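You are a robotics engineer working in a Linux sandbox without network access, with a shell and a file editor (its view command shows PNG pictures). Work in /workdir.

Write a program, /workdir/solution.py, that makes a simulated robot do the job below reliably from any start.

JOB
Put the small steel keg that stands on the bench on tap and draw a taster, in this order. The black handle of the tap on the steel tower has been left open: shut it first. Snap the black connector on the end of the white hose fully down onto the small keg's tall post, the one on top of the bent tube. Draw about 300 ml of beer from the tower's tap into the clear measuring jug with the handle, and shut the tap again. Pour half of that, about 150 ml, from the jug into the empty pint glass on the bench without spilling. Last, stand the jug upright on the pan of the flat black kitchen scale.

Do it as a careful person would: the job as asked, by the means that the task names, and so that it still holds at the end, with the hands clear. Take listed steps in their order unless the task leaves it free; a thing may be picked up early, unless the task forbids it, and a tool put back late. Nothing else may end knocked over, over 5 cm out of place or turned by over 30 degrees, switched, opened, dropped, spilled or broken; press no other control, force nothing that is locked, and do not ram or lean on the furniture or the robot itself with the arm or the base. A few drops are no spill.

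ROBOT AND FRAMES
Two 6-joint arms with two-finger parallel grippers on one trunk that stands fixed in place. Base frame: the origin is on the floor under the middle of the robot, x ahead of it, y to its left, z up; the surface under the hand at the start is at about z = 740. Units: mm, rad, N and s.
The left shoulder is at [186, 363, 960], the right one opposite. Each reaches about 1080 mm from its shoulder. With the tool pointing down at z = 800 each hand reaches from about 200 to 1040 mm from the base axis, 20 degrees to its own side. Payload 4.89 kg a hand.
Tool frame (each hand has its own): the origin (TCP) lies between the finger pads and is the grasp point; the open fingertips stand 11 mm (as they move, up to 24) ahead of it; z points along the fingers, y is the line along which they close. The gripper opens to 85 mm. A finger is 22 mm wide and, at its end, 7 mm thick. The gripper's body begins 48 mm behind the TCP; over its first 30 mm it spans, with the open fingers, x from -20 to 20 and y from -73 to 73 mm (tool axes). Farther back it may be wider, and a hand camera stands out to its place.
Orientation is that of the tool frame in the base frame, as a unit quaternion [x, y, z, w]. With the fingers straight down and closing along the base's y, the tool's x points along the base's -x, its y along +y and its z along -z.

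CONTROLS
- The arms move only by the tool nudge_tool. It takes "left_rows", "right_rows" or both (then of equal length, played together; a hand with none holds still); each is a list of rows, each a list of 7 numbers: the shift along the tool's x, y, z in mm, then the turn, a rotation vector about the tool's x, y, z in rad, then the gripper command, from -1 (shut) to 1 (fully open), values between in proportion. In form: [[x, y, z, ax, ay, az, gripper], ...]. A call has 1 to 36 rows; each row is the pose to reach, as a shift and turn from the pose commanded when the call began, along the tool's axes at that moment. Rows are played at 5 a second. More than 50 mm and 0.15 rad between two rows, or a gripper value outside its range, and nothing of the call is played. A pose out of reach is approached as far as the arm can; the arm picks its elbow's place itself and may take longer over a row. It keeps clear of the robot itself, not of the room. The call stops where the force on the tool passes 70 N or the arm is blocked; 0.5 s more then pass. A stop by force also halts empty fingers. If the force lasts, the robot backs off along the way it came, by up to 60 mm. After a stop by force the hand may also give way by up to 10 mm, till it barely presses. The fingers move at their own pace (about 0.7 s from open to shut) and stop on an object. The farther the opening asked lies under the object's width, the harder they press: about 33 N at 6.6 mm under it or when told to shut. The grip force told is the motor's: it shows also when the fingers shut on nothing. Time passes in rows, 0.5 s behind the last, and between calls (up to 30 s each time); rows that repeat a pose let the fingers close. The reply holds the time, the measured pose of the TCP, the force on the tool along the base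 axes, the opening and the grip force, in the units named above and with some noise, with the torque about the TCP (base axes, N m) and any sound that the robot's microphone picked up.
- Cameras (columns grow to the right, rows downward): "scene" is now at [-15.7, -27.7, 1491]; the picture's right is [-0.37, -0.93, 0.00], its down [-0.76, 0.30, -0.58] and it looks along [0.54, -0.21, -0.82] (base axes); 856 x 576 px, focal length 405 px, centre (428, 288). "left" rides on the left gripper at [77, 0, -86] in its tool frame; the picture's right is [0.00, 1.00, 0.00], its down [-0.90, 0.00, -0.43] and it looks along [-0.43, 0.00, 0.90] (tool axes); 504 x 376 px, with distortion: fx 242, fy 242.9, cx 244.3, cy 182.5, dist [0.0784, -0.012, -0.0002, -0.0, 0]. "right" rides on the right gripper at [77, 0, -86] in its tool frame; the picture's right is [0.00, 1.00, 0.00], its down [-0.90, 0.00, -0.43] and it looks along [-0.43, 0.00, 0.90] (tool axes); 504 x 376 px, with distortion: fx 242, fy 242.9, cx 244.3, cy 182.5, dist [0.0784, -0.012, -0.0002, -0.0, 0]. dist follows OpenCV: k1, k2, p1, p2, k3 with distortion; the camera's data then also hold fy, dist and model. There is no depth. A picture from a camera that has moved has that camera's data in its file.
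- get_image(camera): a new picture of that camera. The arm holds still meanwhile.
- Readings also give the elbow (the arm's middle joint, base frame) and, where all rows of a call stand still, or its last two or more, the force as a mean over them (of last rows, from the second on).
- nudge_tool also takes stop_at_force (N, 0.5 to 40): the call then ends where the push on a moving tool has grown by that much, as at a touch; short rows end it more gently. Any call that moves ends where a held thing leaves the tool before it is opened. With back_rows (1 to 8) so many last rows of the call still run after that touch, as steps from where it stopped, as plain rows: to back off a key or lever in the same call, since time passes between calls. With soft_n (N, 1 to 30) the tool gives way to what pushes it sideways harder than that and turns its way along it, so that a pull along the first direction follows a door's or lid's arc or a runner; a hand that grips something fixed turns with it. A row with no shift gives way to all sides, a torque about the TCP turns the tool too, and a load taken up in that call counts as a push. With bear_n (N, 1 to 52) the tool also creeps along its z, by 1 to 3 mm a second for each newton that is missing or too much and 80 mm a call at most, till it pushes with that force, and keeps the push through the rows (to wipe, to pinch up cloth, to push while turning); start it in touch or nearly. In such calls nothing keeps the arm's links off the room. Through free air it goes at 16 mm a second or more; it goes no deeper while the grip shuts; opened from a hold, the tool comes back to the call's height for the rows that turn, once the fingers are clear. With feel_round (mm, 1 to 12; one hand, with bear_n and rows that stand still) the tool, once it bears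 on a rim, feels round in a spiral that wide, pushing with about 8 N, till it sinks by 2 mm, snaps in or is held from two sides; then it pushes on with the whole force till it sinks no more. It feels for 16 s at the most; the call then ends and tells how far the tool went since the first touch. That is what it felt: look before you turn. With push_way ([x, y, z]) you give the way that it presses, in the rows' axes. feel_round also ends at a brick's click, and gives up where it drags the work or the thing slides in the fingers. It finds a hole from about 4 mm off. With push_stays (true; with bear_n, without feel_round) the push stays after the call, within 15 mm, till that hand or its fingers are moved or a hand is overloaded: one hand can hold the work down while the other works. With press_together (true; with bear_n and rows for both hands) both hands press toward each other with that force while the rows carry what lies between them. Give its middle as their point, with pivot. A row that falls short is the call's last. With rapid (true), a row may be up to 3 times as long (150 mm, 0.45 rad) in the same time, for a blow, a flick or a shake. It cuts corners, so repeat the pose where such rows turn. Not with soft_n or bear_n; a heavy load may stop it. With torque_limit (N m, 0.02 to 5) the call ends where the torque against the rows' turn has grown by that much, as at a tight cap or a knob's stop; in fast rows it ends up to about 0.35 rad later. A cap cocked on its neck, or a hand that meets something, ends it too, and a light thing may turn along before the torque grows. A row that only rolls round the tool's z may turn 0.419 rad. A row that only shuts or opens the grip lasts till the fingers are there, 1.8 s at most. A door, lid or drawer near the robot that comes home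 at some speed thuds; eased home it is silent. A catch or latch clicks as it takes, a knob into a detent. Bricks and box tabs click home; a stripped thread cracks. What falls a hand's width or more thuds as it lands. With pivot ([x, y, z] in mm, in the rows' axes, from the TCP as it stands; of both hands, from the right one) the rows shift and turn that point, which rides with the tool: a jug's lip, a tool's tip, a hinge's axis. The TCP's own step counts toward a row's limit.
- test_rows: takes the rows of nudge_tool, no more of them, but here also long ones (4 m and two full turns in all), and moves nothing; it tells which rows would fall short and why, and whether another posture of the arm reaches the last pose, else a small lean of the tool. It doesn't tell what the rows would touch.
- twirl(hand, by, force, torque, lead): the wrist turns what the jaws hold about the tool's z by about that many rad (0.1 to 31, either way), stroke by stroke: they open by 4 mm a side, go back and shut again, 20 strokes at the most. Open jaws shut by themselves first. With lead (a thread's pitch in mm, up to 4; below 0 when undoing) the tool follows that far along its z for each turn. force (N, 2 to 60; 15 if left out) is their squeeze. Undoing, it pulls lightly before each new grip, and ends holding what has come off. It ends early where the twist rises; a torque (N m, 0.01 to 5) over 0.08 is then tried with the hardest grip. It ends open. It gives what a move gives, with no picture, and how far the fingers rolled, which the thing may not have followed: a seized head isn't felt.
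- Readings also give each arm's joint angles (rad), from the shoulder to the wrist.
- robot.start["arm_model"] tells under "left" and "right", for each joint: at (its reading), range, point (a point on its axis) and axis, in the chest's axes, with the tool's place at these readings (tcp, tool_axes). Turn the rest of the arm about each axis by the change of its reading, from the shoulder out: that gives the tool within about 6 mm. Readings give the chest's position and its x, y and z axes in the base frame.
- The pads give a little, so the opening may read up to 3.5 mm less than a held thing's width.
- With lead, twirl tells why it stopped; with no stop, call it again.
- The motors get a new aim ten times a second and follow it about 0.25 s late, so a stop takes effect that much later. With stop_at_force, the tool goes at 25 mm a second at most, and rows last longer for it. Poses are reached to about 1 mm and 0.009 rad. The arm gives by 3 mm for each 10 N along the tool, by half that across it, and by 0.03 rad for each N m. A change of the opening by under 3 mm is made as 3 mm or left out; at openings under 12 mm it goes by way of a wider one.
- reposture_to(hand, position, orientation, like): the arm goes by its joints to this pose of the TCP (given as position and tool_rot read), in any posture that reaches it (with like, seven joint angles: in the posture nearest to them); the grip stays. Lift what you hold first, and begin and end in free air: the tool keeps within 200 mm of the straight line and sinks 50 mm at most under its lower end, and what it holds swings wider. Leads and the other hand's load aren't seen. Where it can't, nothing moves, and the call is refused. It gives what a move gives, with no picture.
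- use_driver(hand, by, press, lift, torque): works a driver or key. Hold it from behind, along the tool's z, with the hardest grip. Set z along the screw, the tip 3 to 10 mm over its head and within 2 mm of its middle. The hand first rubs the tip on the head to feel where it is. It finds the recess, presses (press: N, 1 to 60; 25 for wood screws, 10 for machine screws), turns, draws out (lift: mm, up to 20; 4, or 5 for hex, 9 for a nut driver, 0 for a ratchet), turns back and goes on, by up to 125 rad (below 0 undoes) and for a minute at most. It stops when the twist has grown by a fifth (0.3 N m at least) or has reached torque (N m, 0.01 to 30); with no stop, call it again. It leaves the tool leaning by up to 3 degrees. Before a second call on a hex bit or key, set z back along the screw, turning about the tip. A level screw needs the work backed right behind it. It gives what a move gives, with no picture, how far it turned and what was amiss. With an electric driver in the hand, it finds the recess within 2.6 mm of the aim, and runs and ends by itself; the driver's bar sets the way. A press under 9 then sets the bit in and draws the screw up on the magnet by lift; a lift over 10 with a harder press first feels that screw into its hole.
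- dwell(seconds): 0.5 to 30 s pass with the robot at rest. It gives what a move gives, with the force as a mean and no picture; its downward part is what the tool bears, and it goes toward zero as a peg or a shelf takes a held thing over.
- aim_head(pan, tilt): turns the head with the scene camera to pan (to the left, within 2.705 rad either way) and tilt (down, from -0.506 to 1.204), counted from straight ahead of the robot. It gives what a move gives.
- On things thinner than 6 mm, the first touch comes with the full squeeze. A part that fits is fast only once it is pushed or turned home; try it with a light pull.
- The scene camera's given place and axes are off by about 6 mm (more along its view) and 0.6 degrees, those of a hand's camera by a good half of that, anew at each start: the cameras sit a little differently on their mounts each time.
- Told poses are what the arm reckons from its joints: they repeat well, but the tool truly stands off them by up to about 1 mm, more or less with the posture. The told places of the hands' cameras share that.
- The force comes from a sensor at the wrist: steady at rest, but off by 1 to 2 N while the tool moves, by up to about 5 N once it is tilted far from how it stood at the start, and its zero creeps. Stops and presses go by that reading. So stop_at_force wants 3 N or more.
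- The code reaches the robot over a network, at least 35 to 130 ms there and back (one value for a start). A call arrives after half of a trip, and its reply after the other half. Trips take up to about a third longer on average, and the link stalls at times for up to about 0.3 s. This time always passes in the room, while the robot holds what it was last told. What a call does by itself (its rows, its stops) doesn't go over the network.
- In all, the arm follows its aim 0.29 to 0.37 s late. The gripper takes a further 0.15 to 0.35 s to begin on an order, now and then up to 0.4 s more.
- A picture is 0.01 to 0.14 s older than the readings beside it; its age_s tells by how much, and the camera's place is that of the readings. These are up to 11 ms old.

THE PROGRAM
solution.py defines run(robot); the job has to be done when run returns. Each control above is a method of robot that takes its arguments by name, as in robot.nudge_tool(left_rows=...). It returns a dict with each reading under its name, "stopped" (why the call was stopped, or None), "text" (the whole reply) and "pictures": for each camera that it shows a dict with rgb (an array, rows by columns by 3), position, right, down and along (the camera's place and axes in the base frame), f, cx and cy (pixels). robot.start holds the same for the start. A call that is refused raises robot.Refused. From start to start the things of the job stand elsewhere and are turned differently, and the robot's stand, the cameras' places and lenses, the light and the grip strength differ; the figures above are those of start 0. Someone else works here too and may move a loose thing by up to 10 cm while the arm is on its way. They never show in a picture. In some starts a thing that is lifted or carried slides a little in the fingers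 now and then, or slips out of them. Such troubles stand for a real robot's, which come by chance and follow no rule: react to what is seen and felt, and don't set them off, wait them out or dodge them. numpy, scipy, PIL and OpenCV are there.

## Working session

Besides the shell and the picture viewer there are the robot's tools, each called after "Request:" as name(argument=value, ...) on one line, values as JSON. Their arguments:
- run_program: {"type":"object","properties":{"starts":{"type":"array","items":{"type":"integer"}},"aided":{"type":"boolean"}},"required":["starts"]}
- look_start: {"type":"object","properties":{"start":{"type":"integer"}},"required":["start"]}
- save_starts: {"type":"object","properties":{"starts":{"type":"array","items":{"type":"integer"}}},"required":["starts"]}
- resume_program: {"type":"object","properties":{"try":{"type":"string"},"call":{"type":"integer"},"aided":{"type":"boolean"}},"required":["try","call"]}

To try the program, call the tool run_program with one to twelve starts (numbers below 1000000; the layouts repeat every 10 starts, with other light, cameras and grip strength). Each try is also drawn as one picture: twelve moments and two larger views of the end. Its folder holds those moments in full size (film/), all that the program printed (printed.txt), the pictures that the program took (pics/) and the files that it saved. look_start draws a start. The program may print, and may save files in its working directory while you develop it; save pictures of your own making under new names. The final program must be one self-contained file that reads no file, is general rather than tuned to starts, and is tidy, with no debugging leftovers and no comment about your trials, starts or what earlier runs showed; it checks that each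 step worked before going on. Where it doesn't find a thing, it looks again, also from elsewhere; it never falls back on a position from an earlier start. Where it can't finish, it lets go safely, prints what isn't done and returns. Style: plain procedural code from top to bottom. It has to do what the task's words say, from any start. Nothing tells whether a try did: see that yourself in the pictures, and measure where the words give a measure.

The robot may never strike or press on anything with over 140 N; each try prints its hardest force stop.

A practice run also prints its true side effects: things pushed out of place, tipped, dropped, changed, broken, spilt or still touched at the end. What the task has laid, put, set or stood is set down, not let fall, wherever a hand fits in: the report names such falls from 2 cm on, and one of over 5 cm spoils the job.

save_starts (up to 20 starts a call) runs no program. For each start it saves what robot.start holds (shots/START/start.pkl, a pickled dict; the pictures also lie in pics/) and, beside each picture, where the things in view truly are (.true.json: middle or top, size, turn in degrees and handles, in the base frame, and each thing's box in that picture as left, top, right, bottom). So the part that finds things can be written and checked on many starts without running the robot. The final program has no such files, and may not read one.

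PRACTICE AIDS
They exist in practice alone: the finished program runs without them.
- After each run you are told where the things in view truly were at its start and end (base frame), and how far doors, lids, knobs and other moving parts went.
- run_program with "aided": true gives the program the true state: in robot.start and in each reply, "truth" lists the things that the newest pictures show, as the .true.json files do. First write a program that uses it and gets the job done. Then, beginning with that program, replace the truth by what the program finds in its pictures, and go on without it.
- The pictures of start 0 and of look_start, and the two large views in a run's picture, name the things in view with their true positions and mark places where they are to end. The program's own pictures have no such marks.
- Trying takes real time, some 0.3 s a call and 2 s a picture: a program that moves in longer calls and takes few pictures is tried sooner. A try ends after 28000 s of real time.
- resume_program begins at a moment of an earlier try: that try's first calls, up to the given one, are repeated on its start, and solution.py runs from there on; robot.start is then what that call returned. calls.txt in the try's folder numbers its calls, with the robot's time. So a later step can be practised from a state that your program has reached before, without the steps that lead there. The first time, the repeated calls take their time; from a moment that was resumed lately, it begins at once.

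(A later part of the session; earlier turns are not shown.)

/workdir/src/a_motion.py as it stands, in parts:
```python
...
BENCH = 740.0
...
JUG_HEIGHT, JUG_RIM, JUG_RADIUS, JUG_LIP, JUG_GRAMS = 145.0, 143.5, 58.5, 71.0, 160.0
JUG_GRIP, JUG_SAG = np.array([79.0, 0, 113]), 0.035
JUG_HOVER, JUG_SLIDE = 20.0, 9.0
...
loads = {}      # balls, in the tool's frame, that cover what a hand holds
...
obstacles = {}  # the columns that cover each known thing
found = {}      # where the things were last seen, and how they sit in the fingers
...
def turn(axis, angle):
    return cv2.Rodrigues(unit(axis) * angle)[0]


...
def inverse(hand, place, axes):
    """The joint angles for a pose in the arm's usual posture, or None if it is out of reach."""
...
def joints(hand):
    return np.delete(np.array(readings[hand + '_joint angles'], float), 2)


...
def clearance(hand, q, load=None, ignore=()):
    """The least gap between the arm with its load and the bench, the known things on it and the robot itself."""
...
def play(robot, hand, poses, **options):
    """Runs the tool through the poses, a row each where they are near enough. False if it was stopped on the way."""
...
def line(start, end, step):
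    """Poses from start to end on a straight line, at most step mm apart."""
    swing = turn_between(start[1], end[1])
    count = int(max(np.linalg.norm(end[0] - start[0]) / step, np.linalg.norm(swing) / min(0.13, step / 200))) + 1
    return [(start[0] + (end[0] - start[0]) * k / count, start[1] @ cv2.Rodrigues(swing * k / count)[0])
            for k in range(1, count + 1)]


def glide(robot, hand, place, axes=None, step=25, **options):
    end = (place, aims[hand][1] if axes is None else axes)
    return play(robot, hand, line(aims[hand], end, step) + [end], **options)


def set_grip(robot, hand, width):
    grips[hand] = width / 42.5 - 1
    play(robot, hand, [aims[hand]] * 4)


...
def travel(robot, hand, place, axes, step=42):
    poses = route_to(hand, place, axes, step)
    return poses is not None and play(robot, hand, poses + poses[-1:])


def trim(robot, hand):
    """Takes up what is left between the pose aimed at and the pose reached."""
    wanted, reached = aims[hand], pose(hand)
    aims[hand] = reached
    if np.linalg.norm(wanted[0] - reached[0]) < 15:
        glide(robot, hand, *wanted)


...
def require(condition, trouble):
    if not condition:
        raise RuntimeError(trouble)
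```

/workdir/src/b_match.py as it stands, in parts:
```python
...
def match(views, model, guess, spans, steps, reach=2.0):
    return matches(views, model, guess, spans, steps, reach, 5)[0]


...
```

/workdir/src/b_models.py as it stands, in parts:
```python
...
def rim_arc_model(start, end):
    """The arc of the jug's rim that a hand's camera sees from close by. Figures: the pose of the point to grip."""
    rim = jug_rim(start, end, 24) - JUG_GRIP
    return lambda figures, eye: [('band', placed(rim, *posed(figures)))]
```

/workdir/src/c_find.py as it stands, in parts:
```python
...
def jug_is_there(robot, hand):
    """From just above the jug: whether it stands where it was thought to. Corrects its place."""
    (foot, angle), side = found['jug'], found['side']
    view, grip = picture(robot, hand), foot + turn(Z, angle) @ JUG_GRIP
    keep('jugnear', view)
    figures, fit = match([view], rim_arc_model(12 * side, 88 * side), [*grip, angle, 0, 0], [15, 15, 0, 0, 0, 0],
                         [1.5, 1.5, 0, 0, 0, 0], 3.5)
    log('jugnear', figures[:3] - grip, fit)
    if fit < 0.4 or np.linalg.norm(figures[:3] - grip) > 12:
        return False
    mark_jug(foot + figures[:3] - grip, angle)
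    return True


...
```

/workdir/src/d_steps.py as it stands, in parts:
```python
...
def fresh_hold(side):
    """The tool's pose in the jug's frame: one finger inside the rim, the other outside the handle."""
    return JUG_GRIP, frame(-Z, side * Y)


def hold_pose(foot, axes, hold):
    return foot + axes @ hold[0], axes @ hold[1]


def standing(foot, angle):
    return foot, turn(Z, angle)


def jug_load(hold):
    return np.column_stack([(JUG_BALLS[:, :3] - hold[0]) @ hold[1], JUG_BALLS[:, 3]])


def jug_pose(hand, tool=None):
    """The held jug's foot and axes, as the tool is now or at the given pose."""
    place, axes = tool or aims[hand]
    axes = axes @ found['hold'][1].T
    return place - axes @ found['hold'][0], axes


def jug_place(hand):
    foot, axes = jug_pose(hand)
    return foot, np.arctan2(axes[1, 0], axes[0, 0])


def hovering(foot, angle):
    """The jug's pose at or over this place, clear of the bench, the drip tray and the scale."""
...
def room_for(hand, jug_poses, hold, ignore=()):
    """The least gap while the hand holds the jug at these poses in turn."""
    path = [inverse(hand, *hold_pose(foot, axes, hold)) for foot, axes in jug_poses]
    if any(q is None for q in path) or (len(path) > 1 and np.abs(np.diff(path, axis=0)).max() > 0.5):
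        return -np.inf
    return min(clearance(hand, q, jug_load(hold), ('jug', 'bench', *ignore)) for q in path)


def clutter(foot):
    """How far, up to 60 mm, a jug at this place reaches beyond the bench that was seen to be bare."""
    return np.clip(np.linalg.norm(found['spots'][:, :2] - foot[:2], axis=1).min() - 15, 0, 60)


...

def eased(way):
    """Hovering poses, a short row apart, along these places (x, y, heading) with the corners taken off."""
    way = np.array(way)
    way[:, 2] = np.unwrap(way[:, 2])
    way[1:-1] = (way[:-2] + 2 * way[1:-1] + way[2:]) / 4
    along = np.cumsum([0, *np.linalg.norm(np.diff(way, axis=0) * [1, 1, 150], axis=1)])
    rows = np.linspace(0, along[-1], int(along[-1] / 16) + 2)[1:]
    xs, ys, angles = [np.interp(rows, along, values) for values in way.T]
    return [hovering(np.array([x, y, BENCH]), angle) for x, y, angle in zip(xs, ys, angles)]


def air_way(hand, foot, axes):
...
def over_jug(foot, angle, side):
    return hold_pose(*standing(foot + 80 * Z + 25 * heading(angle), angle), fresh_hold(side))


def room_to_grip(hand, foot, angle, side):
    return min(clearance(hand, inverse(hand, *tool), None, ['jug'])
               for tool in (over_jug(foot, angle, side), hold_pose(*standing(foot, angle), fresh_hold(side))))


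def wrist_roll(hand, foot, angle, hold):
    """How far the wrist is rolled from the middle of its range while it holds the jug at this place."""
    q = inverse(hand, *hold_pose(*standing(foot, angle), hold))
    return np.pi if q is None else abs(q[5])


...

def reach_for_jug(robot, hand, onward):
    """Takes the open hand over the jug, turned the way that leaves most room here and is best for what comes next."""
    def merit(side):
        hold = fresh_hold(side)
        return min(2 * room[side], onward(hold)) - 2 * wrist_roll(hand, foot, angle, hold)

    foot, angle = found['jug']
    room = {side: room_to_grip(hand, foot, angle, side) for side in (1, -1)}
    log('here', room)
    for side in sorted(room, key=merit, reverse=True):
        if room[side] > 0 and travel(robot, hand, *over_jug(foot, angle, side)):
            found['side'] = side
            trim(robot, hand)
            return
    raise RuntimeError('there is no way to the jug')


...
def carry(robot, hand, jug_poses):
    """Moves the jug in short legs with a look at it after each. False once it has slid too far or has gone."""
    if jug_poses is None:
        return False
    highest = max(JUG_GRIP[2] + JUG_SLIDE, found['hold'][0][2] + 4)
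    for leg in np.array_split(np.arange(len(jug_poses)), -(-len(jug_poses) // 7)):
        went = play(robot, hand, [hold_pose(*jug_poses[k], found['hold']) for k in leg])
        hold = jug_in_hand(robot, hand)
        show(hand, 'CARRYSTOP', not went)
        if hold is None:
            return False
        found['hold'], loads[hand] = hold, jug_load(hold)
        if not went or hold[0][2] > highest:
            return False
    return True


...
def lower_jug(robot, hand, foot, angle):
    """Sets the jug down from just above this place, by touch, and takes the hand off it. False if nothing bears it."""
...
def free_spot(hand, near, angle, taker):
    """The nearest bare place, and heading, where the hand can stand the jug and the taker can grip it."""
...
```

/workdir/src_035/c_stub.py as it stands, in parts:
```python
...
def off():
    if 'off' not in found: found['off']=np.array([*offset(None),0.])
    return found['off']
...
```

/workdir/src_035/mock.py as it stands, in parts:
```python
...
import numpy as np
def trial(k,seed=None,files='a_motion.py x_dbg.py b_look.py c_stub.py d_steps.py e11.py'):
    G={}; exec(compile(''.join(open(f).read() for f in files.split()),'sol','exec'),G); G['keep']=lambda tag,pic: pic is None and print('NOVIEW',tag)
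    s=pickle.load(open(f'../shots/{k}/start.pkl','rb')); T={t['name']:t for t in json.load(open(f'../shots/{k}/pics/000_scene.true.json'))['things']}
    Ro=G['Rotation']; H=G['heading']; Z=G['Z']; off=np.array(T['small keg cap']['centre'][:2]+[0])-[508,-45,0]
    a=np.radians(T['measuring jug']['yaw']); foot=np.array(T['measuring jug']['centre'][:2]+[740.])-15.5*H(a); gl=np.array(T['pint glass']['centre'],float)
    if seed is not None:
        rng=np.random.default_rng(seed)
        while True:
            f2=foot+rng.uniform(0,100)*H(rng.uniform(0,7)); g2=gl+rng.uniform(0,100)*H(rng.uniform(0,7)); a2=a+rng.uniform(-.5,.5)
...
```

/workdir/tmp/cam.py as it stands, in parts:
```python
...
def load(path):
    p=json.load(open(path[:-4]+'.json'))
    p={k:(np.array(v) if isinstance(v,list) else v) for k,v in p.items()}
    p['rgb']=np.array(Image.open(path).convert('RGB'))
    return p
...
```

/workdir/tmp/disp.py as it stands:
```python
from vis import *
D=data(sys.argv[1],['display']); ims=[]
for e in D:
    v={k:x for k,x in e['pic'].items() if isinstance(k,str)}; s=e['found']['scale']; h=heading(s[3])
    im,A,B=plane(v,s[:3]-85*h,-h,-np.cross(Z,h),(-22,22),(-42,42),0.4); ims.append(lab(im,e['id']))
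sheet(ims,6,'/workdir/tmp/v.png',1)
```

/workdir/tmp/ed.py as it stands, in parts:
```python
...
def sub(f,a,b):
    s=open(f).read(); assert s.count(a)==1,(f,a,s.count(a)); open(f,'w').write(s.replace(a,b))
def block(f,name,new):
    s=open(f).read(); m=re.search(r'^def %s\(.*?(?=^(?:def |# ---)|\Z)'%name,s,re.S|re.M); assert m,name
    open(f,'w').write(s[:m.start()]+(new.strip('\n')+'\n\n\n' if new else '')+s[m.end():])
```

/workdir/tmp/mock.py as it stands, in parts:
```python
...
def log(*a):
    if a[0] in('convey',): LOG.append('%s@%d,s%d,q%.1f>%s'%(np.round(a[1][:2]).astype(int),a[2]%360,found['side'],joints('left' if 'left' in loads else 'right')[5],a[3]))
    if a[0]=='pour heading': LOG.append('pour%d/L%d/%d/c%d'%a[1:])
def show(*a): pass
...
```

Request:
run_program(starts=[200,201,202,209])

```text
start 200: the program ran to its end; ended at 505 s after 287 calls; force stops 0; side effects: none; picture: runs/038_start200/film.png
truly, at the start (base frame, mm): tap handle middle [788.0, 150.0, 1074.0], turned to 32.0 degrees (shut 0.0, open 32.0); small keg beer post middle [480.0, -70.0, 1194.0], turned to 0.0 degrees (shut 0.0, open 180.0); measuring jug middle [270.0, 73.0, 812.0], turned -116.0 degrees; pint glass middle [571.0, 159.0, 815.0], turned 94.0 degrees; kitchen scale pan top [358.0, -470.0, 758.0], turned -90.0 degrees; small keg gas post middle [516.0, -31.0, 1081.0], turned to 0.0 degrees (shut 0.0, open 180.0); small keg clamp swing bolt middle [507.0, -91.0, 1057.0], turned to 0.1 degrees (shut 0.0, open 95.0); small keg clamp middle [492.0, -45.0, 1057.0], turned -98.0 degrees; small keg clamp wing nut middle [538.0, -96.0, 1057.0], turned to 4.8 degrees (shut 0.0, open 2520.0); small keg clamp jaw middle [530.0, -48.0,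 1057.0], turned to -0.2 degrees (shut 0.0, open 115.0); small keg cap middle [508.0, -45.0, 983.0], turned 0.0 degrees
truly, at the end (base frame, mm): tap handle middle [820.0, 150.0, 1083.0], turned to 0.0 degrees (shut 0.0, open 32.0); small keg beer post middle [480.0, -70.0, 1194.0], turned to 0.0 degrees (shut 0.0, open 180.0); measuring jug middle [359.0, -456.0, 830.0], turned 75.0 degrees; pint glass middle [571.0, 159.0, 815.0], turned 94.0 degrees; kitchen scale pan top [358.0, -470.0, 758.0], turned -90.0 degrees; black beer disconnect middle [465.0, -84.0, 1213.0], turned -137.0 degrees; black beer disconnect collar middle [479.0, -71.0, 1200.0], slid to -0.0 (shut 0.0, open 4.0)
truly, parts that move: tap handle turns from 0 (shut) to 32 (open) degrees: 32 at the start, 0 to 32 on the way, 0 at the end; small keg beer post turns from 0 (shut) to 180 (open) degrees: 0 at the start, 0 to 0 on the way, 0 at the end; small keg gas post turns from 0 (shut) to 180 (open) degrees: 0 at the start, 0 to 0 on the way, 0 at the end; small keg clamp swing bolt turns from 0 (shut) to 95 (open) degrees: 0.1 at the start, 0.1 to 0.2 on the way, 0.2 at the end; small keg clamp wing nut turns from 0 (shut) to 2520 (open) degrees: 4.8 at the start, 4.8 to 5.1 on the way, 5.1 at the end; small keg clamp jaw turns from 0 (shut) to 115 (open) degrees: -0.2 at the start, -0.2 to -0.2 on the way, -0.2 at the end; regulator knob turns from 0 (shut) to 300 (open) degrees: 0 at the start, 0 to 0 on the way, 0 at the end; gas bottle valve turns from 0 (shut) to 270 (open) degrees: 0 at the start, 0 to 0 on the way, 0 at the end

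start 201: the program ran to its end; ended at 474 s after 282 calls; force stops 0; side effects: none; picture: runs/038_start201/film.png
truly, at the start (base frame, mm): tap handle middle [788.0, 150.0, 1074.0], turned to 32.0 degrees (shut 0.0, open 32.0); small keg beer post middle [480.0, -70.0, 1194.0], turned to 0.0 degrees (shut 0.0, open 180.0); measuring jug middle [295.0, 171.0, 812.0], turned -3.0 degrees; pint glass middle [437.0, 501.0, 815.0], turned 180.0 degrees; kitchen scale pan top [358.0, -470.0, 758.0], turned -90.0 degrees; small keg gas post middle [516.0, -32.0, 1081.0], turned to 0.0 degrees (shut 0.0, open 180.0); small keg clamp middle [492.0, -45.0, 1057.0], turned -98.0 degrees; small keg clamp swing bolt middle [507.0, -91.0, 1057.0], turned to 0.1 degrees (shut 0.0, open 95.0); small keg clamp jaw middle [530.0, -48.0, 1057.0], turned to -0.2 degrees (shut 0.0, open 115.0); small keg clamp wing nut middle [538.0, -96.0, 1057.0], turned to 4.8 degrees (shut 0.0, open 2520.0); small keg cap middle [508.0, -45.0, 983.0], turned 0.0 degrees
truly, at the end (base frame, mm): tap handle middle [820.0, 150.0, 1083.0], turned to 0.0 degrees (shut 0.0, open 32.0); small keg beer post middle [480.0, -70.0, 1194.0], turned to 0.0 degrees (shut 0.0, open 180.0); measuring jug middle [342.0, -481.0, 830.0], turned -134.0 degrees; pint glass middle [437.0, 501.0, 815.0], turned 180.0 degrees; kitchen scale pan top [358.0, -470.0, 758.0], turned -90.0 degrees; black beer disconnect middle [465.0, -84.0, 1213.0], turned -137.0 degrees; black beer disconnect collar middle [479.0, -71.0, 1200.0], slid to -0.0 (shut 0.0, open 4.0)
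truly, parts that move: tap handle turns from 0 (shut) to 32 (open) degrees: 32 at the start, 0 to 32 on the way, 0 at the end; small keg beer post turns from 0 (shut) to 180 (open) degrees: 0 at the start, 0 to 0 on the way, 0 at the end; small keg gas post turns from 0 (shut) to 180 (open) degrees: 0 at the start, 0 to 0 on the way, 0 at the end; small keg clamp swing bolt turns from 0 (shut) to 95 (open) degrees: 0.1 at the start, 0.1 to 0.2 on the way, 0.2 at the end; small keg clamp jaw turns from 0 (shut) to 115 (open) degrees: -0.2 at the start, -0.2 to -0.2 on the way, -0.2 at the end; small keg clamp wing nut turns from 0 (shut) to 2520 (open) degrees: 4.8 at the start, 4.8 to 5.1 on the way, 5.1 at the end; regulator knob turns from 0 (shut) to 300 (open) degrees: 0 at the start, 0 to 0 on the way, 0 at the end; gas bottle valve turns from 0 (shut) to 270 (open) degrees: 0 at the start, 0 to 0 on the way, 0 at the end

start 202: the program ran to its end; ended at 477 s after 275 calls; force stops 0; side effects: none; picture: runs/038_start202/film.png
truly, at the start (base frame, mm): tap handle middle [788.0, 150.0, 1074.0], turned to 32.0 degrees (shut 0.0, open 32.0); small keg beer post middle [480.0, -70.0, 1194.0], turned to 0.0 degrees (shut 0.0, open 180.0); measuring jug middle [391.0, 264.0, 812.0], turned 172.0 degrees; pint glass middle [623.0, 167.0, 815.0], turned -92.0 degrees; kitchen scale pan top [358.0, -470.0, 758.0], turned -90.0 degrees; small keg gas post middle [516.0, -31.0, 1081.0], turned to 0.0 degrees (shut 0.0, open 180.0); small keg clamp middle [492.0, -45.0, 1057.0], turned -98.0 degrees; small keg clamp swing bolt middle [507.0, -91.0, 1057.0], turned to 0.1 degrees (shut 0.0, open 95.0); small keg clamp jaw middle [530.0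, -48.0, 1057.0], turned to -0.2 degrees (shut 0.0, open 115.0); small keg clamp wing nut middle [538.0, -96.0, 1057.0], turned to 4.8 degrees (shut 0.0, open 2520.0); small keg cap middle [508.0, -45.0, 983.0], turned 0.0 degrees
truly, at the end (base frame, mm): tap handle middle [820.0, 150.0, 1083.0], turned to -0.0 degrees (shut 0.0, open 32.0); small keg beer post middle [480.0, -70.0, 1194.0], turned to 0.0 degrees (shut 0.0, open 180.0); measuring jug middle [363.0, -456.0, 830.0], turned 74.0 degrees; pint glass middle [623.0, 167.0, 815.0], turned -92.0 degrees; kitchen scale pan top [358.0, -470.0, 758.0], turned -90.0 degrees; black beer disconnect middle [463.0, -81.0, 1213.0], turned -150.0 degrees; black beer disconnect collar middle [479.0, -71.0, 1200.0], slid to -0.0 (shut 0.0, open 4.0)
truly, parts that move: tap handle turns from 0 (shut) to 32 (open) degrees: 32 at the start, 0 to 32 on the way, -0 at the end; small keg beer post turns from 0 (shut) to 180 (open) degrees: 0 at the start, 0 to 0 on the way, 0 at the end; small keg gas post turns from 0 (shut) to 180 (open) degrees: 0 at the start, 0 to 0 on the way, 0 at the end; small keg clamp swing bolt turns from 0 (shut) to 95 (open) degrees: 0.1 at the start, 0.1 to 0.2 on the way, 0.2 at the end; small keg clamp jaw turns from 0 (shut) to 115 (open) degrees: -0.2 at the start, -0.2 to -0.2 on the way, -0.2 at the end; small keg clamp wing nut turns from 0 (shut) to 2520 (open) degrees: 4.8 at the start, 4.8 to 5.3 on the way, 5.3 at the end; regulator knob turns from 0 (shut) to 300 (open) degrees: 0 at the start, 0 to 0 on the way, 0 at the end; gas bottle valve turns from 0 (shut) to 270 (open) degrees: 0 at the start, 0 to 0 on the way, 0 at the end

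start 209: the program ran to its end; ended at 502 s after 283 calls; force stops 0; side effects: none; picture: runs/038_start209/film.png
truly, at the start (base frame, mm): tap handle middle [788.0, 150.0, 1074.0], turned to 32.0 degrees (shut 0.0, open 32.0); small keg beer post middle [480.0, -70.0, 1194.0], turned to 0.0 degrees (shut 0.0, open 180.0); measuring jug middle [301.0, 327.0, 812.0], turned 11.0 degrees; pint glass middle [440.0, 464.0, 815.0], turned -6.0 degrees; kitchen scale pan top [358.0, -470.0, 758.0], turned -90.0 degrees; small keg gas post middle [516.0, -32.0, 1081.0], turned to 0.0 degrees (shut 0.0, open 180.0); small keg clamp swing bolt middle [507.0, -91.0, 1057.0], turned to 0.1 degrees (shut 0.0, open 95.0); small keg clamp middle [492.0, -45.0, 1057.0], turned -98.0 degrees; small keg clamp wing nut middle [538.0, -96.0, 1057.0], turned to 4.8 degrees (shut 0.0, open 2520.0); small keg clamp jaw middle [530.0, -48.0, 1057.0], turned to -0.2 degrees (shut 0.0, open 115.0); small keg cap middle [508.0, -45.0, 983.0], turned 0.0 degrees
truly, at the end (base frame, mm): tap handle middle [820.0, 150.0, 1083.0], turned to 0.0 degrees (shut 0.0, open 32.0); small keg beer post middle [480.0, -70.0, 1194.0], turned to 0.0 degrees (shut 0.0, open 180.0); measuring jug middle [349.0, -486.0, 830.0], turned -134.0 degrees; pint glass middle [440.0, 464.0, 815.0], turned -6.0 degrees; kitchen scale pan top [358.0, -470.0, 758.0], turned -90.0 degrees; black beer disconnect middle [463.0, -81.0, 1213.0], turned -150.0 degrees; black beer disconnect collar middle [479.0, -71.0, 1200.0], slid to -0.0 (shut 0.0, open 4.0)
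truly, parts that move: tap handle turns from 0 (shut) to 32 (open) degrees: 32 at the start, 0 to 32 on the way, 0 at the end; small keg beer post turns from 0 (shut) to 180 (open) degrees: 0 at the start, 0 to 0 on the way, 0 at the end; small keg gas post turns from 0 (shut) to 180 (open) degrees: 0 at the start, 0 to 0 on the way, 0 at the end; small keg clamp swing bolt turns from 0 (shut) to 95 (open) degrees: 0.1 at the start, 0.1 to 0.2 on the way, 0.2 at the end; small keg clamp wing nut turns from 0 (shut) to 2520 (open) degrees: 4.8 at the start, 4.8 to 5.6 on the way, 5.6 at the end; small keg clamp jaw turns from 0 (shut) to 115 (open) degrees: -0.2 at the start, -0.2 to -0.2 on the way, -0.2 at the end; regulator knob turns from 0 (shut) to 300 (open) degrees: 0 at the start, 0 to 0 on the way, 0 at the end; gas bottle valve turns from 0 (shut) to 270 (open) degrees: 0 at the start, 0 to 0 on the way, 0 at the end
```

```bash
cd /workdir && cd tmp && python3 disp.py 038; for s in 200 201 202 209; do echo == $s; cat ../runs/038_start$s/printed.txt | head -5; grep -E "shut|tapangle|contents|poured|seated depth|AGAIN|GONE|MISSED|rested" ../runs/038_start$s/log.txt | cut -c1-200; done
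```

```text
== 200
105 shut p [820.5, 150.1, 1101.4] F [-1.2, -1.5, 2.5] w 18.8 row 12 (left hand):  changed 
112 tapangle [ 819.63  149.08 1023.66    0.01   -0.  ] 0.65
198 seated depth 18.74
235 contents 43.87
301 tapangle [ 819.48  149.08 1023.62    0.01   -0.01] 0.66
333 contents 363.96
386 contents 380.27
418 poured 224.26
465 contents 227.36
== 201
103 shut p [820.7, 150.2, 1102.1] F [-0.7, -0.8, 1.4] w 18.8 row 14 (left hand):  changed 
110 tapangle [ 819.35  149.5  1023.55    0.01   -0.01] 0.69
193 seated depth 18.61
223 contents -61.12
275 tapangle [ 819.13  149.52 1023.5     0.01   -0.02] 0.69
308 contents 337.45
355 contents 375.17
387 poured 130.48
438 contents 153.97
== 202
102 shut p [820.0, 150.2, 1102.6] F [0.7, 0.8, 3.9] w 18.9 row 16 (left hand):  changed 
109 tapangle [ 817.47  149.25 1023.4     0.     -0.01] 0.67
198 seated depth 19.94
231 contents 36.74
284 tapangle [ 817.53  149.54 1023.34    0.     -0.01] 0.67
315 contents 331.34
360 contents 308.91
392 poured 175.33
441 contents 184.55
== 209
102 shut p [820.8, 149.4, 1100.9] F [-2.0, 5.8, 1.2] w 18.7 row 11 (left hand):  changed 
109 tapangle [ 819.75  149.06 1022.89    0.     -0.  ] 0.66
211 seated depth 19.89
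241 contents 5.14
296 tapangle [ 819.63  149.75 1022.91    0.     -0.  ] 0.67
330 contents 308.91
382 contents 351.72
415 poured 242.61
465 contents 219.2
```

View /workdir/tmp/v.png

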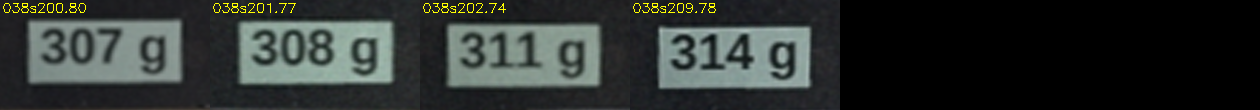

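```bash
cd /workdir && cp -r src src_038 && cp solution.py tmp/solution_038.py && python3 src/final.py tmp/final_038.py && cat tmp/t_reach.py tmp/t_tray.py; ls shots | head -30; python3 - <<'E'
import json
T=json.load(open('/workdir/shots/0/pics/000_scene.true.json')) if __import__('os').path.exists('/workdir/shots/0/pics/000_scene.true.json') else None
print(json.dumps(T)[:3000])
E
```

```text
unused ['run'] dupes []
unused local fingers_model {'eye'}
unused local scale_model {'eye'}
unused local ring_model {'eye'}
unused local jug_model {'eye'}
unused local rim_arc_model {'eye'}
unused local take_jug {'hold'}
1577 lines
from mock import *
S=pickle.load(open('spots.pkl','rb'))
world(*L[1],S[1]); obstacles.pop('glass')
A=np.radians(np.arange(0,360,15))
print('      y:'+''.join('%26d'%y for y in (70,170,270,370,470)))
for x in (265,290,320,350,400):
    row=''
    for y in (70,170,270,370,470):
        s=''
        for a in A:
            foot=np.array([x,y,740.])-15.5*heading(a)
            r=max(room_to_grip('left',foot,a,side) for side in (1,-1))
            r2=max(clearance('left',inverse('left',*hold_pose(*standing(foot,a),fresh_hold(side))),None,['jug']) for side in (1,-1))
            s+='.' if r>10 else 'o' if r>0 else 'g' if r2>0 else 'X' if r2>-np.inf else '#'
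        row+='  '+s
    print('x %3d   '%x,row)
from mock import *
S=pickle.load(open('spots.pkl','rb'))
for k in eval(sys.argv[1]):
    world(*L[k],S[k]); print('layout',k,L[k][2])
    for a in np.radians(np.arange(100,230,10)):
        out=[]
        for side in (1,-1):
            hold=fresh_hold(side)
            way = [standing(under_tap(a, out) + 16 * Z, a) for out in (0, 50, 100)]
            out.append('%+d: way %4.0f out %4.0f at %4.0f grip %4.0f'%(side,room_for('left',way,hold,['spout','tap']),room_for('left',way[2:],hold),room_for('left',way[:1],hold),room_to_grip('left',under_tap(a),a,side)))
        print('  %3.0f'%np.degrees(a),' | '.join(out))
0
1
10
11
12
13
14
15
16
17
18
19
2
3
4
5
6
7
8
9
{"time_s": 0.0, "things": [{"name": "tap handle", "centre": [788.0, 150.0, 1074.0], "handles": [[782.0, 150.0, 1084.0]], "moves": "turns", "axis": [0.0, -1.0, 0.0], "pivot": [820.0, 150.0, 1023.0], "now": 32.0, "shut_open": [0.0, 32.0], "box": [158, 85, 189, 120]}, {"name": "small keg beer post", "centre": [480.0, -70.0, 1194.0], "moves": "turns", "axis": [-0.23, -0.17, 0.96], "pivot": [484.0, -68.0, 1180.0], "now": 0.0, "shut_open": [0.0, 180.0], "box": [311, 91, 327, 122]}, {"name": "measuring jug", "centre": [270.0, 73.0, 812.0], "size": [173.0, 120.0, 145.0], "yaw": -116.0, "tilt": 0, "foot_top_z": [740.0, 885.0], "handles": [[235.0, 0.0, 820.0]], "box": [246, 351, 365, 444]}, {"name": "pint glass", "centre": [571.0, 159.0, 815.0], "size": [87.0, 84.0, 150.0], "yaw": 94.0, "tilt": 0, "foot_top_z": [740.0, 890.0], "box": [201, 241, 267, 313]}, {"name": "kitchen scale pan", "top": [358.0, -470.0, 758.0], "size": [146.0, 140.0], "yaw": -90.0}, {"name": "small keg clamp swing bolt", "centre": [507.0, -91.0, 1057.0], "handles": [[538.0, -96.0, 1057.0]], "moves": "turns",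 "axis": [0.0, 0.0, -1.0], "pivot": [490.0, -89.0, 1057.0], "now": 0.1, "shut_open": [0.0, 95.0], "box": [345, 172, 353, 187]}, {"name": "small keg gas post", "centre": [516.0, -32.0, 1081.0], "moves": "turns", "axis": [0.0, 0.0, 1.0], "pivot": [516.0, -32.0, 1066.0], "now": 0.0, "shut_open": [0.0, 180.0], "box": [297, 157, 314, 181]}, {"name": "small keg clamp", "centre": [492.0, -45.0, 1057.0], "size": [108.0, 45.0, 17.0], "yaw": -98.0, "tilt": 0, "foot_top_z": [1049.0, 1066.0], "box": [283, 177, 357, 204]}, {"name": "small keg clamp wing nut", "centre": [538.0, -96.0, 1057.0], "handles": [[543.0, -96.0, 1057.0]], "moves": "turns", "axis": [0.99, -0.14, 0.0], "pivot": [518.0, -93.0, 1057.0], "now": 4.8, "shut_open": [0.0, 2520.0], "box": [338, 155, 352, 168]}, {"name": "small keg clamp jaw", "centre": [530.0, -48.0, 1057.0], "handles": [[514.0, -90.0, 1057.0]], "moves": "turns", "axis": [0.0, 0.0, 1.0], "pivot": [515.0, 0.0, 1057.0], "now": -0.2, "shut_open": [0.0, 115.0], "box": [286, 163, 355, 191]}, {"name": "small keg cap", "centre": [508.0, -45.0, 983.0], "size": [66.0, 64.0, 403.0], "yaw": 0.0, "tilt": 0, "foot_top_z": [782.0, 1185.0], "handles": [[495.0, -59.0, 1130.0]], "box": [297, 118, 339, 192]}]}
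```

View /workdir/runs/038_start209/film.png

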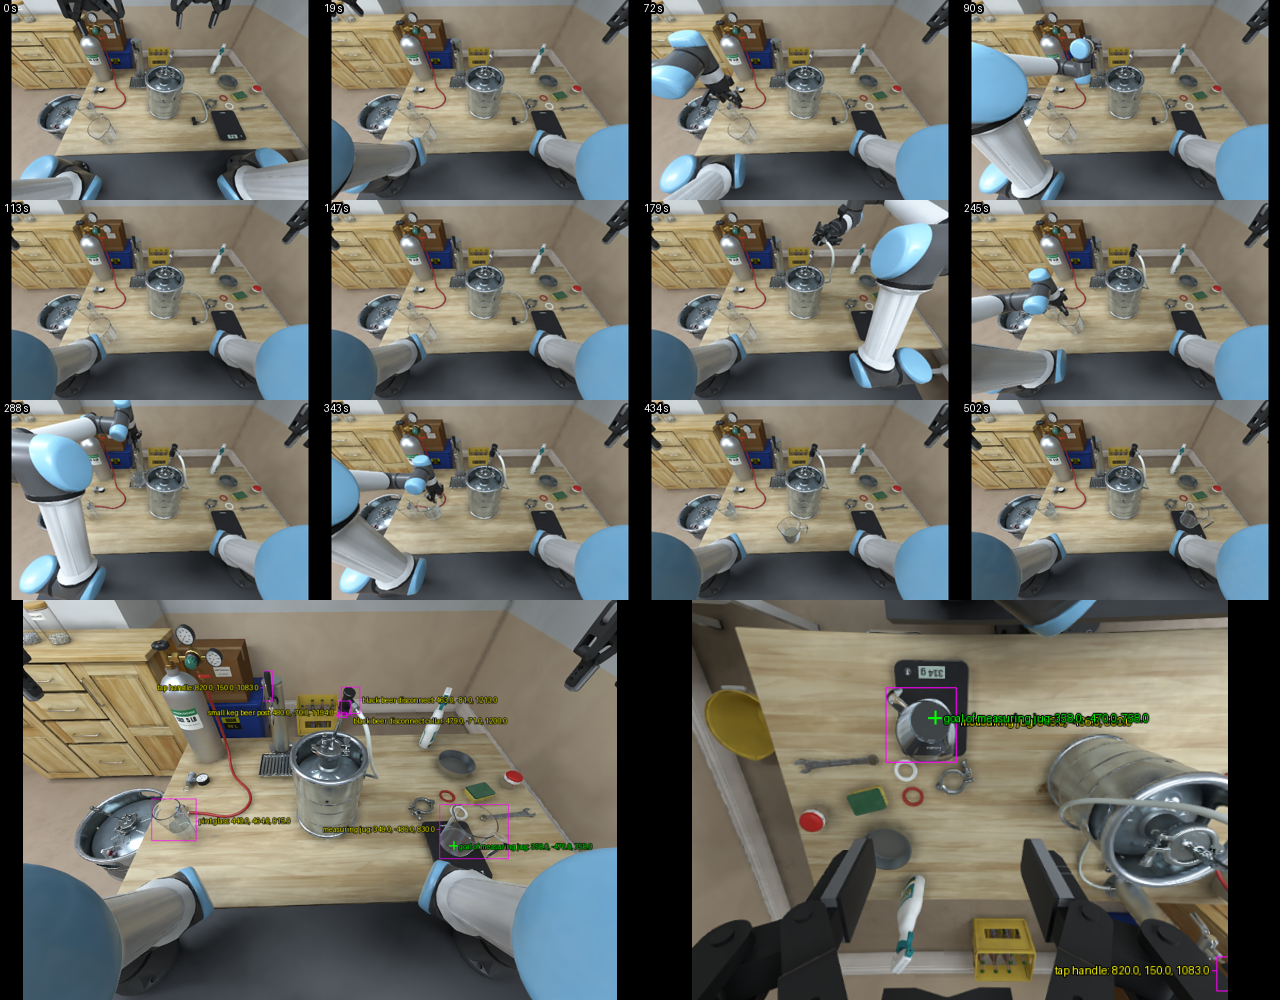

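```bash
cd /workdir/tmp && python3 t_reach.py
```

```text
      y:                        70                       170                       270                       370                       470
x 265      o....................ggg  ........................  .......Xggggo...........  .......ggXXXXXXg........  .......gXXXXXXXXXo......
x 290      g...................gXXX  ........................  ..........oo............  ........oXggXXg.........  ........gXXXXXXgo.......
x 320      Xo.................gXXXX  ....................oo..  ........................  .........o.ogo..........  .........gggggg.........
x 350      XX................XXXXXX  ...................gggg.  ........................  ........................  ...........o............
x 400      XXXXo.........oXXXXXXXXX  .................oXXXXg.  ........................  ........................  ........................
```

```bash
cd /workdir/tmp && cat ed.py && python3 mock.py "range(10)" > mock_before.txt; cat mock_before.txt | cut -c1-420; grep -n "air_way\|low_way\|convey\|found\['side'\]" ../src/[a-e]_*.py
```

```text
import re,os
os.chdir('/workdir/src')
def sub(f,a,b):
    s=open(f).read(); assert s.count(a)==1,(f,a,s.count(a)); open(f,'w').write(s.replace(a,b))
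def block(f,name,new):
    s=open(f).read(); m=re.search(r'^def %s\(.*?(?=^(?:def |# ---)|\Z)'%name,s,re.S|re.M); assert m,name
    open(f,'w').write(s[:m.start()]+(new.strip('\n')+'\n\n\n' if new else '')+s[m.end():])
((0, 0), (270, 73, -116), (571, 159)) [763 164]@140,s1,q-2.8>65 [434 148]@180,s1,q1.0>38 pour180/L0/24/c0 [436 159]@180,s-1,q-1.2>1 [274  28]@237,s-1,q-1.2>17 [ 358 -470]@210,s-1,q1.4>41 minroom 16 high 55/285 13s
((0, 0), (295, 171, -3), (437, 501)) [761 161]@150,s1,q-1.3>44 [358 394]@258,s1,q1.2>41 pour260/L0/24/c0 [414 368]@260,s-1,q-0.3>4 [278  34]@260,s-1,q-0.2>26 [ 358 -470]@210,s-1,q0.9>39 minroom 17 high 55/277 8s
((0, 0), (391, 264, 172), (623, 167)) [766 167]@130,s1,q1.5>37 [495 210]@149,s1,q0.8>33 pour149/L0/19/c11 [506 235]@149,s-1,q-2.0>2 [275  30]@121,s-1,q-2.1>21 [ 358 -470]@75,s1,q0.5>36 minroom 10 high 55/252 12s
((100, -50), (363, 298, 36), (709, 122)) [866 117]@130,s1,q-1.1>50 [689 282]@100,s1,q0.8>17 pour100/L0/8/c12 [686 255]@100,s1,q0.1>2 [349  42]@100,s1,q0.1>26 [ 458 -520]@75,s1,q0.7>39 minroom 12 high 55/257 11s
((0, 50), (319, 505, -82), (468, 266)) [758 200]@180,s-1,q-0.5>43 [337 259]@208,s-1,q-1.4>45 pour210/L0/24/c0 [351 198]@210,s-1,q-0.8>5 [277  39]@238,s-1,q-0.6>13 [ 358 -420]@224,s-1,q1.4>38 minroom 18 high 55/267 12s
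((50, 50), (323, 135, 150), (586, 205)) [811 211]@150,s1,q1.5>46 [447 200]@180,s1,q1.1>35 pour180/L0/25/c0 [451 205]@180,s-1,q-1.3>1 [327  40]@180,s-1,q-1.3>14 [ 408 -420]@75,s1,q-0.7>38 minroom 17 high 55/257 14s
((0, 0), (271, 222, -61), (619, 170)) [766 167]@130,s1,q-2.2>56 [503 211]@121,s1,q0.8>28 pour149/L0/18/c11 [502 238]@149,s-1,q-2.6>6 [263  31]@121,s-1,q-2.1>24 [ 358 -470]@75,s1,q0.5>36 minroom 7 high 55/273 14s
((50, 0), (302, 342, 78), (522, 216)) [811 161]@150,s1,q-0.7>46 [397 287]@149,s1,q1.2>34 pour149/L0/25/c0 [405 284]@149,s1,q0.9>1 [297  47]@149,s1,q0.9>17 [ 408 -470]@75,s1,q-0.1>42 minroom 17 high 55/263 12s
((50, 0), (400, 184, -90), (680, 378)) [808 154]@170,s-1,q0.4>34 [490 371]@130,s1,q1.6>32 pour130/L50/11/c60 [606 466]@130,s1,q0.3>None [330  31]@130,s1,q0.3>26 [ 408 -470]@75,s1,q0.2>39 minroom 15 high 73/270 8s
((0, 0), (301, 327, 11), (440, 464)) [761 161]@150,s1,q-1.6>42 [401 344]@278,s1,q1.2>47 pour270/L0/24/c0 [440 329]@270,s-1,q0.2>4 [281  44]@270,s-1,q0.1>22 [ 358 -470]@210,s-1,q0.7>41 minroom 17 high 55/279 9s
../src/c_find.py:202:    (foot, angle), side = found['jug'], found['side']
../src/c_find.py:218:    grip, axes = fresh_hold(found['side'])
../src/c_find.py:221:    figures, fit = match([seen_from(view, 0 * Z, axes.T)], rim_arc_model(24 * found['side'], 72 * found['side']),
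../src/c_stub.py:58:    keep('jughand',picture(robot,hand)); t=things().get('measuring jug'); p,R=pose(hand); side=found['side']
../src/d_steps.py:253:def low_way(hand, foot, angle):
../src/d_steps.py:298:def air_way(hand, foot, axes):
../src/d_steps.py:334:            found['side'] = side
../src/d_steps.py:347:    found['hold'] = fresh_hold(found['side'])
../src/d_steps.py:384:def convey(robot, hand, foot, angle):
../src/d_steps.py:388:        if not carry(robot, hand, air_way(hand, *standing(below[0] + 35 * Z, below[1]))):
../src/d_steps.py:390:    way = low_way(hand, foot, angle) if foot[2] < BENCH + 60 else None
../src/d_steps.py:391:    log('convey', foot, np.degrees(angle), way and len(way))
../src/d_steps.py:392:    return carry(robot, hand, way or air_way(hand, *hovering(foot, angle)))
../src/d_steps.py:427:    return convey(robot, hand, foot, angle) and lower_jug(robot, hand, foot, angle)
../src/d_steps.py:468:                glide(robot, 'left', *over_jug(*found['jug'], found['side']))
../src/d_steps.py:551:            if convey(robot, 'left', pour_pose(angle, lift, 0)[0], angle) and pour(robot, angle, lift):
../src/d_steps.py:578:            if (convey(robot, 'right', pan, angle) and scale_is_there(robot)
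```

```bash
cd /workdir/tmp && cat > e9.py <<'E'
from ed import *
D='d_steps.py'
block(D,'low_way','''
def jug_way(hand, foot, angle):
    """Poses that take the held jug to just over this place, or None. So that a slip does no harm, they keep close
    to the bench and go round what stands on it; they go over a thing only where there is no good way round."""
    (here, now), hold, low = jug_place(hand), found['hold'], BENCH + JUG_HOVER
    stride = np.array([25, 25, 60, np.pi / 12])
    steps = [*itertools.product((-1, 0, 1), (-1, 0, 1), [0], (-1, 0, 1)), (0, 0, 1, 0), (0, 0, -1, 0)]
    start, goal = np.array([*here, now]), np.array([*foot[:2], low + 60 * round((foot[2] - low) / 60), angle])
    first = np.round((start - goal) / stride).astype(int)
    least = min(2, *(room_for(hand, [hovering(end[:3], end[3])], hold) - 6 for end in (start, goal)))
    frontier, seen = [(0, 0, (*first[:3], first[3] % 24), [], joints(hand))], set()
    while frontier and least > -20:
        _, cost, cell, way, before = heapq.heappop(frontier)
        point = goal + stride * cell if way else start
        if cell in seen or not BENCH - 20 < point[2] < BENCH + 290:
            continue
        q = inverse(hand, *hold_pose(*hovering(point[:3], point[3]), hold))
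        if q is not None and np.abs(q - before).max() > 0.7:
            continue
        seen.add(cell)
        room = clearance(hand, q, loads[hand], ['bench'])
        if room < least:
            continue
        way = way + [point.tolist()]
        if cell == (0, 0, 0, 0):
            return eased([*way, goal])
        cost += np.interp(room, [-20, 10, 35], [950, 50, 0]) + (150 if point[2] > low + 30 else clutter(point))
        for step in steps:
            to = (cell[0] + step[0], cell[1] + step[1], cell[2] + step[2], (cell[3] + step[3]) % 24)
            if to not in seen:
                spent = cost + np.linalg.norm(np.multiply(step, [25, 25, 60, 15]))
                left = np.linalg.norm([25 * to[0], 25 * to[1], 60 * to[2], 15 * min(to[3], 24 - to[3])])
                heapq.heappush(frontier, (spent + 1.5 * left, spent, to, way, q.tolist()))
    return None
''')
block(D,'eased','''
def eased(way):
    """Hovering poses, a short row apart, along these points (x, y, z, heading) with the corners taken off."""
    way = np.array(way)
    way[:, 3] = np.unwrap(way[:, 3])
    way[1:-1] = (way[:-2] + 2 * way[1:-1] + way[2:]) / 4
    along = np.cumsum([0, *np.linalg.norm(np.diff(way, axis=0) * [1, 1, 1, 150], axis=1)])
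    rows = np.linspace(0, along[-1], int(along[-1] / 16) + 2)[1:]
    points = np.column_stack([np.interp(rows, along, values) for values in way.T])
    return [hovering(point[:3], point[3]) for point in points]
''')
block(D,'air_way','')
block(D,'convey','''
def convey(robot, hand, foot, angle):
    way = jug_way(hand, foot, angle)
    log('convey', foot, np.degrees(angle), way and len(way))
    return way is not None and carry(robot, hand, way)
''')
sub(D,'''    if jug_poses is None:
        return False
    highest''','''    highest''')
block(D,'reach_for_jug','''
def reach_for_jug(robot, hand, offsets, onward):
    """Takes the open hand over the rim, at the angle from the handle and turned the way that leaves most room here
    and is best for what comes next. False if there is no way."""
    def merit(choice):
        hold = fresh_hold(choice[1])
        return min(2 * room[choice], onward(hold)) - 2 * wrist_roll(hand, foot, angle + choice[0], hold)

    foot, angle = found['jug']
    room = {(offset, side): room_to_grip(hand, foot, angle + offset, side) for offset in offsets for side in (1, -1)}
    log('here', room)
    for offset, side in sorted(room, key=merit, reverse=True):
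        if room[offset, side] > 0 and travel(robot, hand, *over_jug(foot, angle + offset, side)):
            found['offset'], found['side'] = offset, side
            trim(robot, hand)
            return True
    return False


def shift_jug(robot, hand):
    """Takes a jug whose handle is out of reach by its wall, and stands it where the handle can be gripped."""
    offsets = np.radians([-130, -95, -60, 60, 95, 130])
    require(reach_for_jug(robot, hand, offsets, lambda hold: 50), 'there is no way to the jug')
    if not jug_is_there(robot, hand):
        return
    found['hold'] = hold_pose(0 * Z, turn(Z, found['offset']), (JUG_WALL, fresh_hold(found['side'])[1]))
    place, axes = hold_pose(*standing(*found['jug']), found['hold'])
    goal = free_spot(hand, *found['jug'], hand)
    glide(robot, hand, place + 50 * Z, axes)
    if not glide(robot, hand, place, step=15, stop_at_force=8):
        glide(robot, hand, place + 70 * Z)
        return
    obstacles.pop('jug')
    loads[hand] = jug_load(found['hold'])
    way = jug_way(hand, *goal)
    require(way, 'there is no room to turn the jug')
    set_grip(robot, hand, 0)
    show(hand, 'WALL')
    way = line(jug_pose(hand), hovering(*found['jug']), 8) + way
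    if play(robot, hand, [hold_pose(*each, found['hold']) for each in way]):
        lower_jug(robot, hand, *goal)
    show(hand, 'SHIFTED')
''')
sub(D,'''    reach_for_jug(robot, hand, onward)
    if not jug_is_there(robot, hand):
        return False
''','''    if not reach_for_jug(robot, hand, [0], onward):
        shift_jug(robot, hand)
        return False
    if not jug_is_there(robot, hand):
        return False
''')
sub('a_motion.py','JUG_GRIP, JUG_SAG = np.array([79.0, 0, 113]), 0.035','JUG_GRIP, JUG_WALL, JUG_SAG = np.array([79.0, 0, 113]), np.array([57.0, 0, 125]), 0.035')
sub('c_find.py','''    figures, fit = match([view], rim_arc_model(12 * side, 88 * side), [*grip, angle, 0, 0], [15, 15, 0, 0, 0, 0],
                         [1.5, 1.5, 0, 0, 0, 0], 3.5)''','''    model = rim_arc_model(np.degrees(found['offset']) + 12 * side, np.degrees(found['offset']) + 88 * side)
    figures, fit = match([view], model, [*grip, angle, 0, 0], [15, 15, 0, 0, 0, 0], [1.5, 1.5, 0, 0, 0, 0], 3.5)''')
E
python3 e9.py && cd /workdir/tmp && python3 mock.py "range(10)" > mock_after.txt; cat mock_after.txt | cut -c1-420
```

```text
((0, 0), (270, 73, -116), (571, 159)) [763 164]@140,s1,q-2.8>65 [434 148]@180,s1,q1.0>38 pour180/L0/24/c0 [436 159]@180,s-1,q-1.2>1 [274  28]@237,s-1,q-1.2>17 [ 358 -470]@210,s-1,q1.4>41 minroom 16 high 55/285 24s
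((0, 0), (295, 171, -3), (437, 501)) [761 161]@150,s1,q-1.3>44 [358 394]@258,s1,q1.2>42 pour260/L0/24/c0 [414 368]@260,s-1,q-0.3>4 [278  34]@260,s-1,q-0.2>26 [ 358 -470]@210,s-1,q0.9>39 minroom 17 high 55/278 8s
((0, 0), (391, 264, 172), (623, 167)) [766 167]@130,s1,q1.5>37 [495 210]@149,s1,q0.8>33 pour149/L0/19/c11 [506 235]@149,s-1,q-2.0>2 [275  30]@121,s-1,q-2.1>21 [ 358 -470]@75,s1,q0.5>36 minroom 10 high 55/252 19s
((100, -50), (363, 298, 36), (709, 122)) [866 117]@130,s1,q-1.1>50 [689 282]@100,s1,q0.8>17 pour100/L0/8/c12 [686 255]@100,s1,q0.1>2 [349  42]@100,s1,q0.1>26 [ 458 -520]@75,s1,q0.7>39 minroom 12 high 55/257 16s
((0, 50), (319, 505, -82), (468, 266)) [758 200]@180,s-1,q-0.5>43 [337 259]@208,s-1,q-1.4>45 pour210/L0/24/c0 [351 198]@210,s-1,q-0.8>5 [277  39]@238,s-1,q-0.6>13 [ 358 -420]@224,s-1,q1.4>38 minroom 18 high 55/267 14s
((50, 50), (323, 135, 150), (586, 205)) [811 211]@150,s1,q1.5>46 [447 200]@180,s1,q1.1>35 pour180/L0/25/c0 [451 205]@180,s-1,q-1.3>1 [327  40]@180,s-1,q-1.3>14 [ 408 -420]@75,s1,q-0.7>38 minroom 17 high 55/257 26s
((0, 0), (271, 222, -61), (619, 170)) [766 167]@130,s1,q-2.2>56 [503 211]@121,s1,q0.8>28 pour149/L0/18/c11 [502 238]@149,s-1,q-2.6>6 [263  31]@121,s-1,q-2.1>24 [ 358 -470]@75,s1,q0.5>36 minroom 7 high 55/273 25s
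((50, 0), (302, 342, 78), (522, 216)) [811 161]@150,s1,q-0.7>46 [397 287]@149,s1,q1.2>34 pour149/L0/25/c0 [405 284]@149,s1,q0.9>1 [297  47]@149,s1,q0.9>17 [ 408 -470]@75,s1,q-0.1>42 minroom 17 high 55/263 17s
((50, 0), (400, 184, -90), (680, 378)) [808 154]@170,s-1,q0.4>34 [490 371]@130,s1,q1.6>32 pour130/L50/11/c60 [606 466]@130,s1,q0.3>14 [330  31]@130,s1,q0.2>38 [ 408 -470]@75,s1,q0.2>39 minroom 15 high 67/280 11s
((0, 0), (301, 327, 11), (440, 464)) [761 161]@150,s1,q-1.6>42 [401 344]@278,s1,q1.2>47 pour270/L0/24/c0 [440 329]@270,s-1,q0.2>4 [281  44]@270,s-1,q0.1>22 [ 358 -470]@210,s-1,q0.7>41 minroom 17 high 55/279 9s
```

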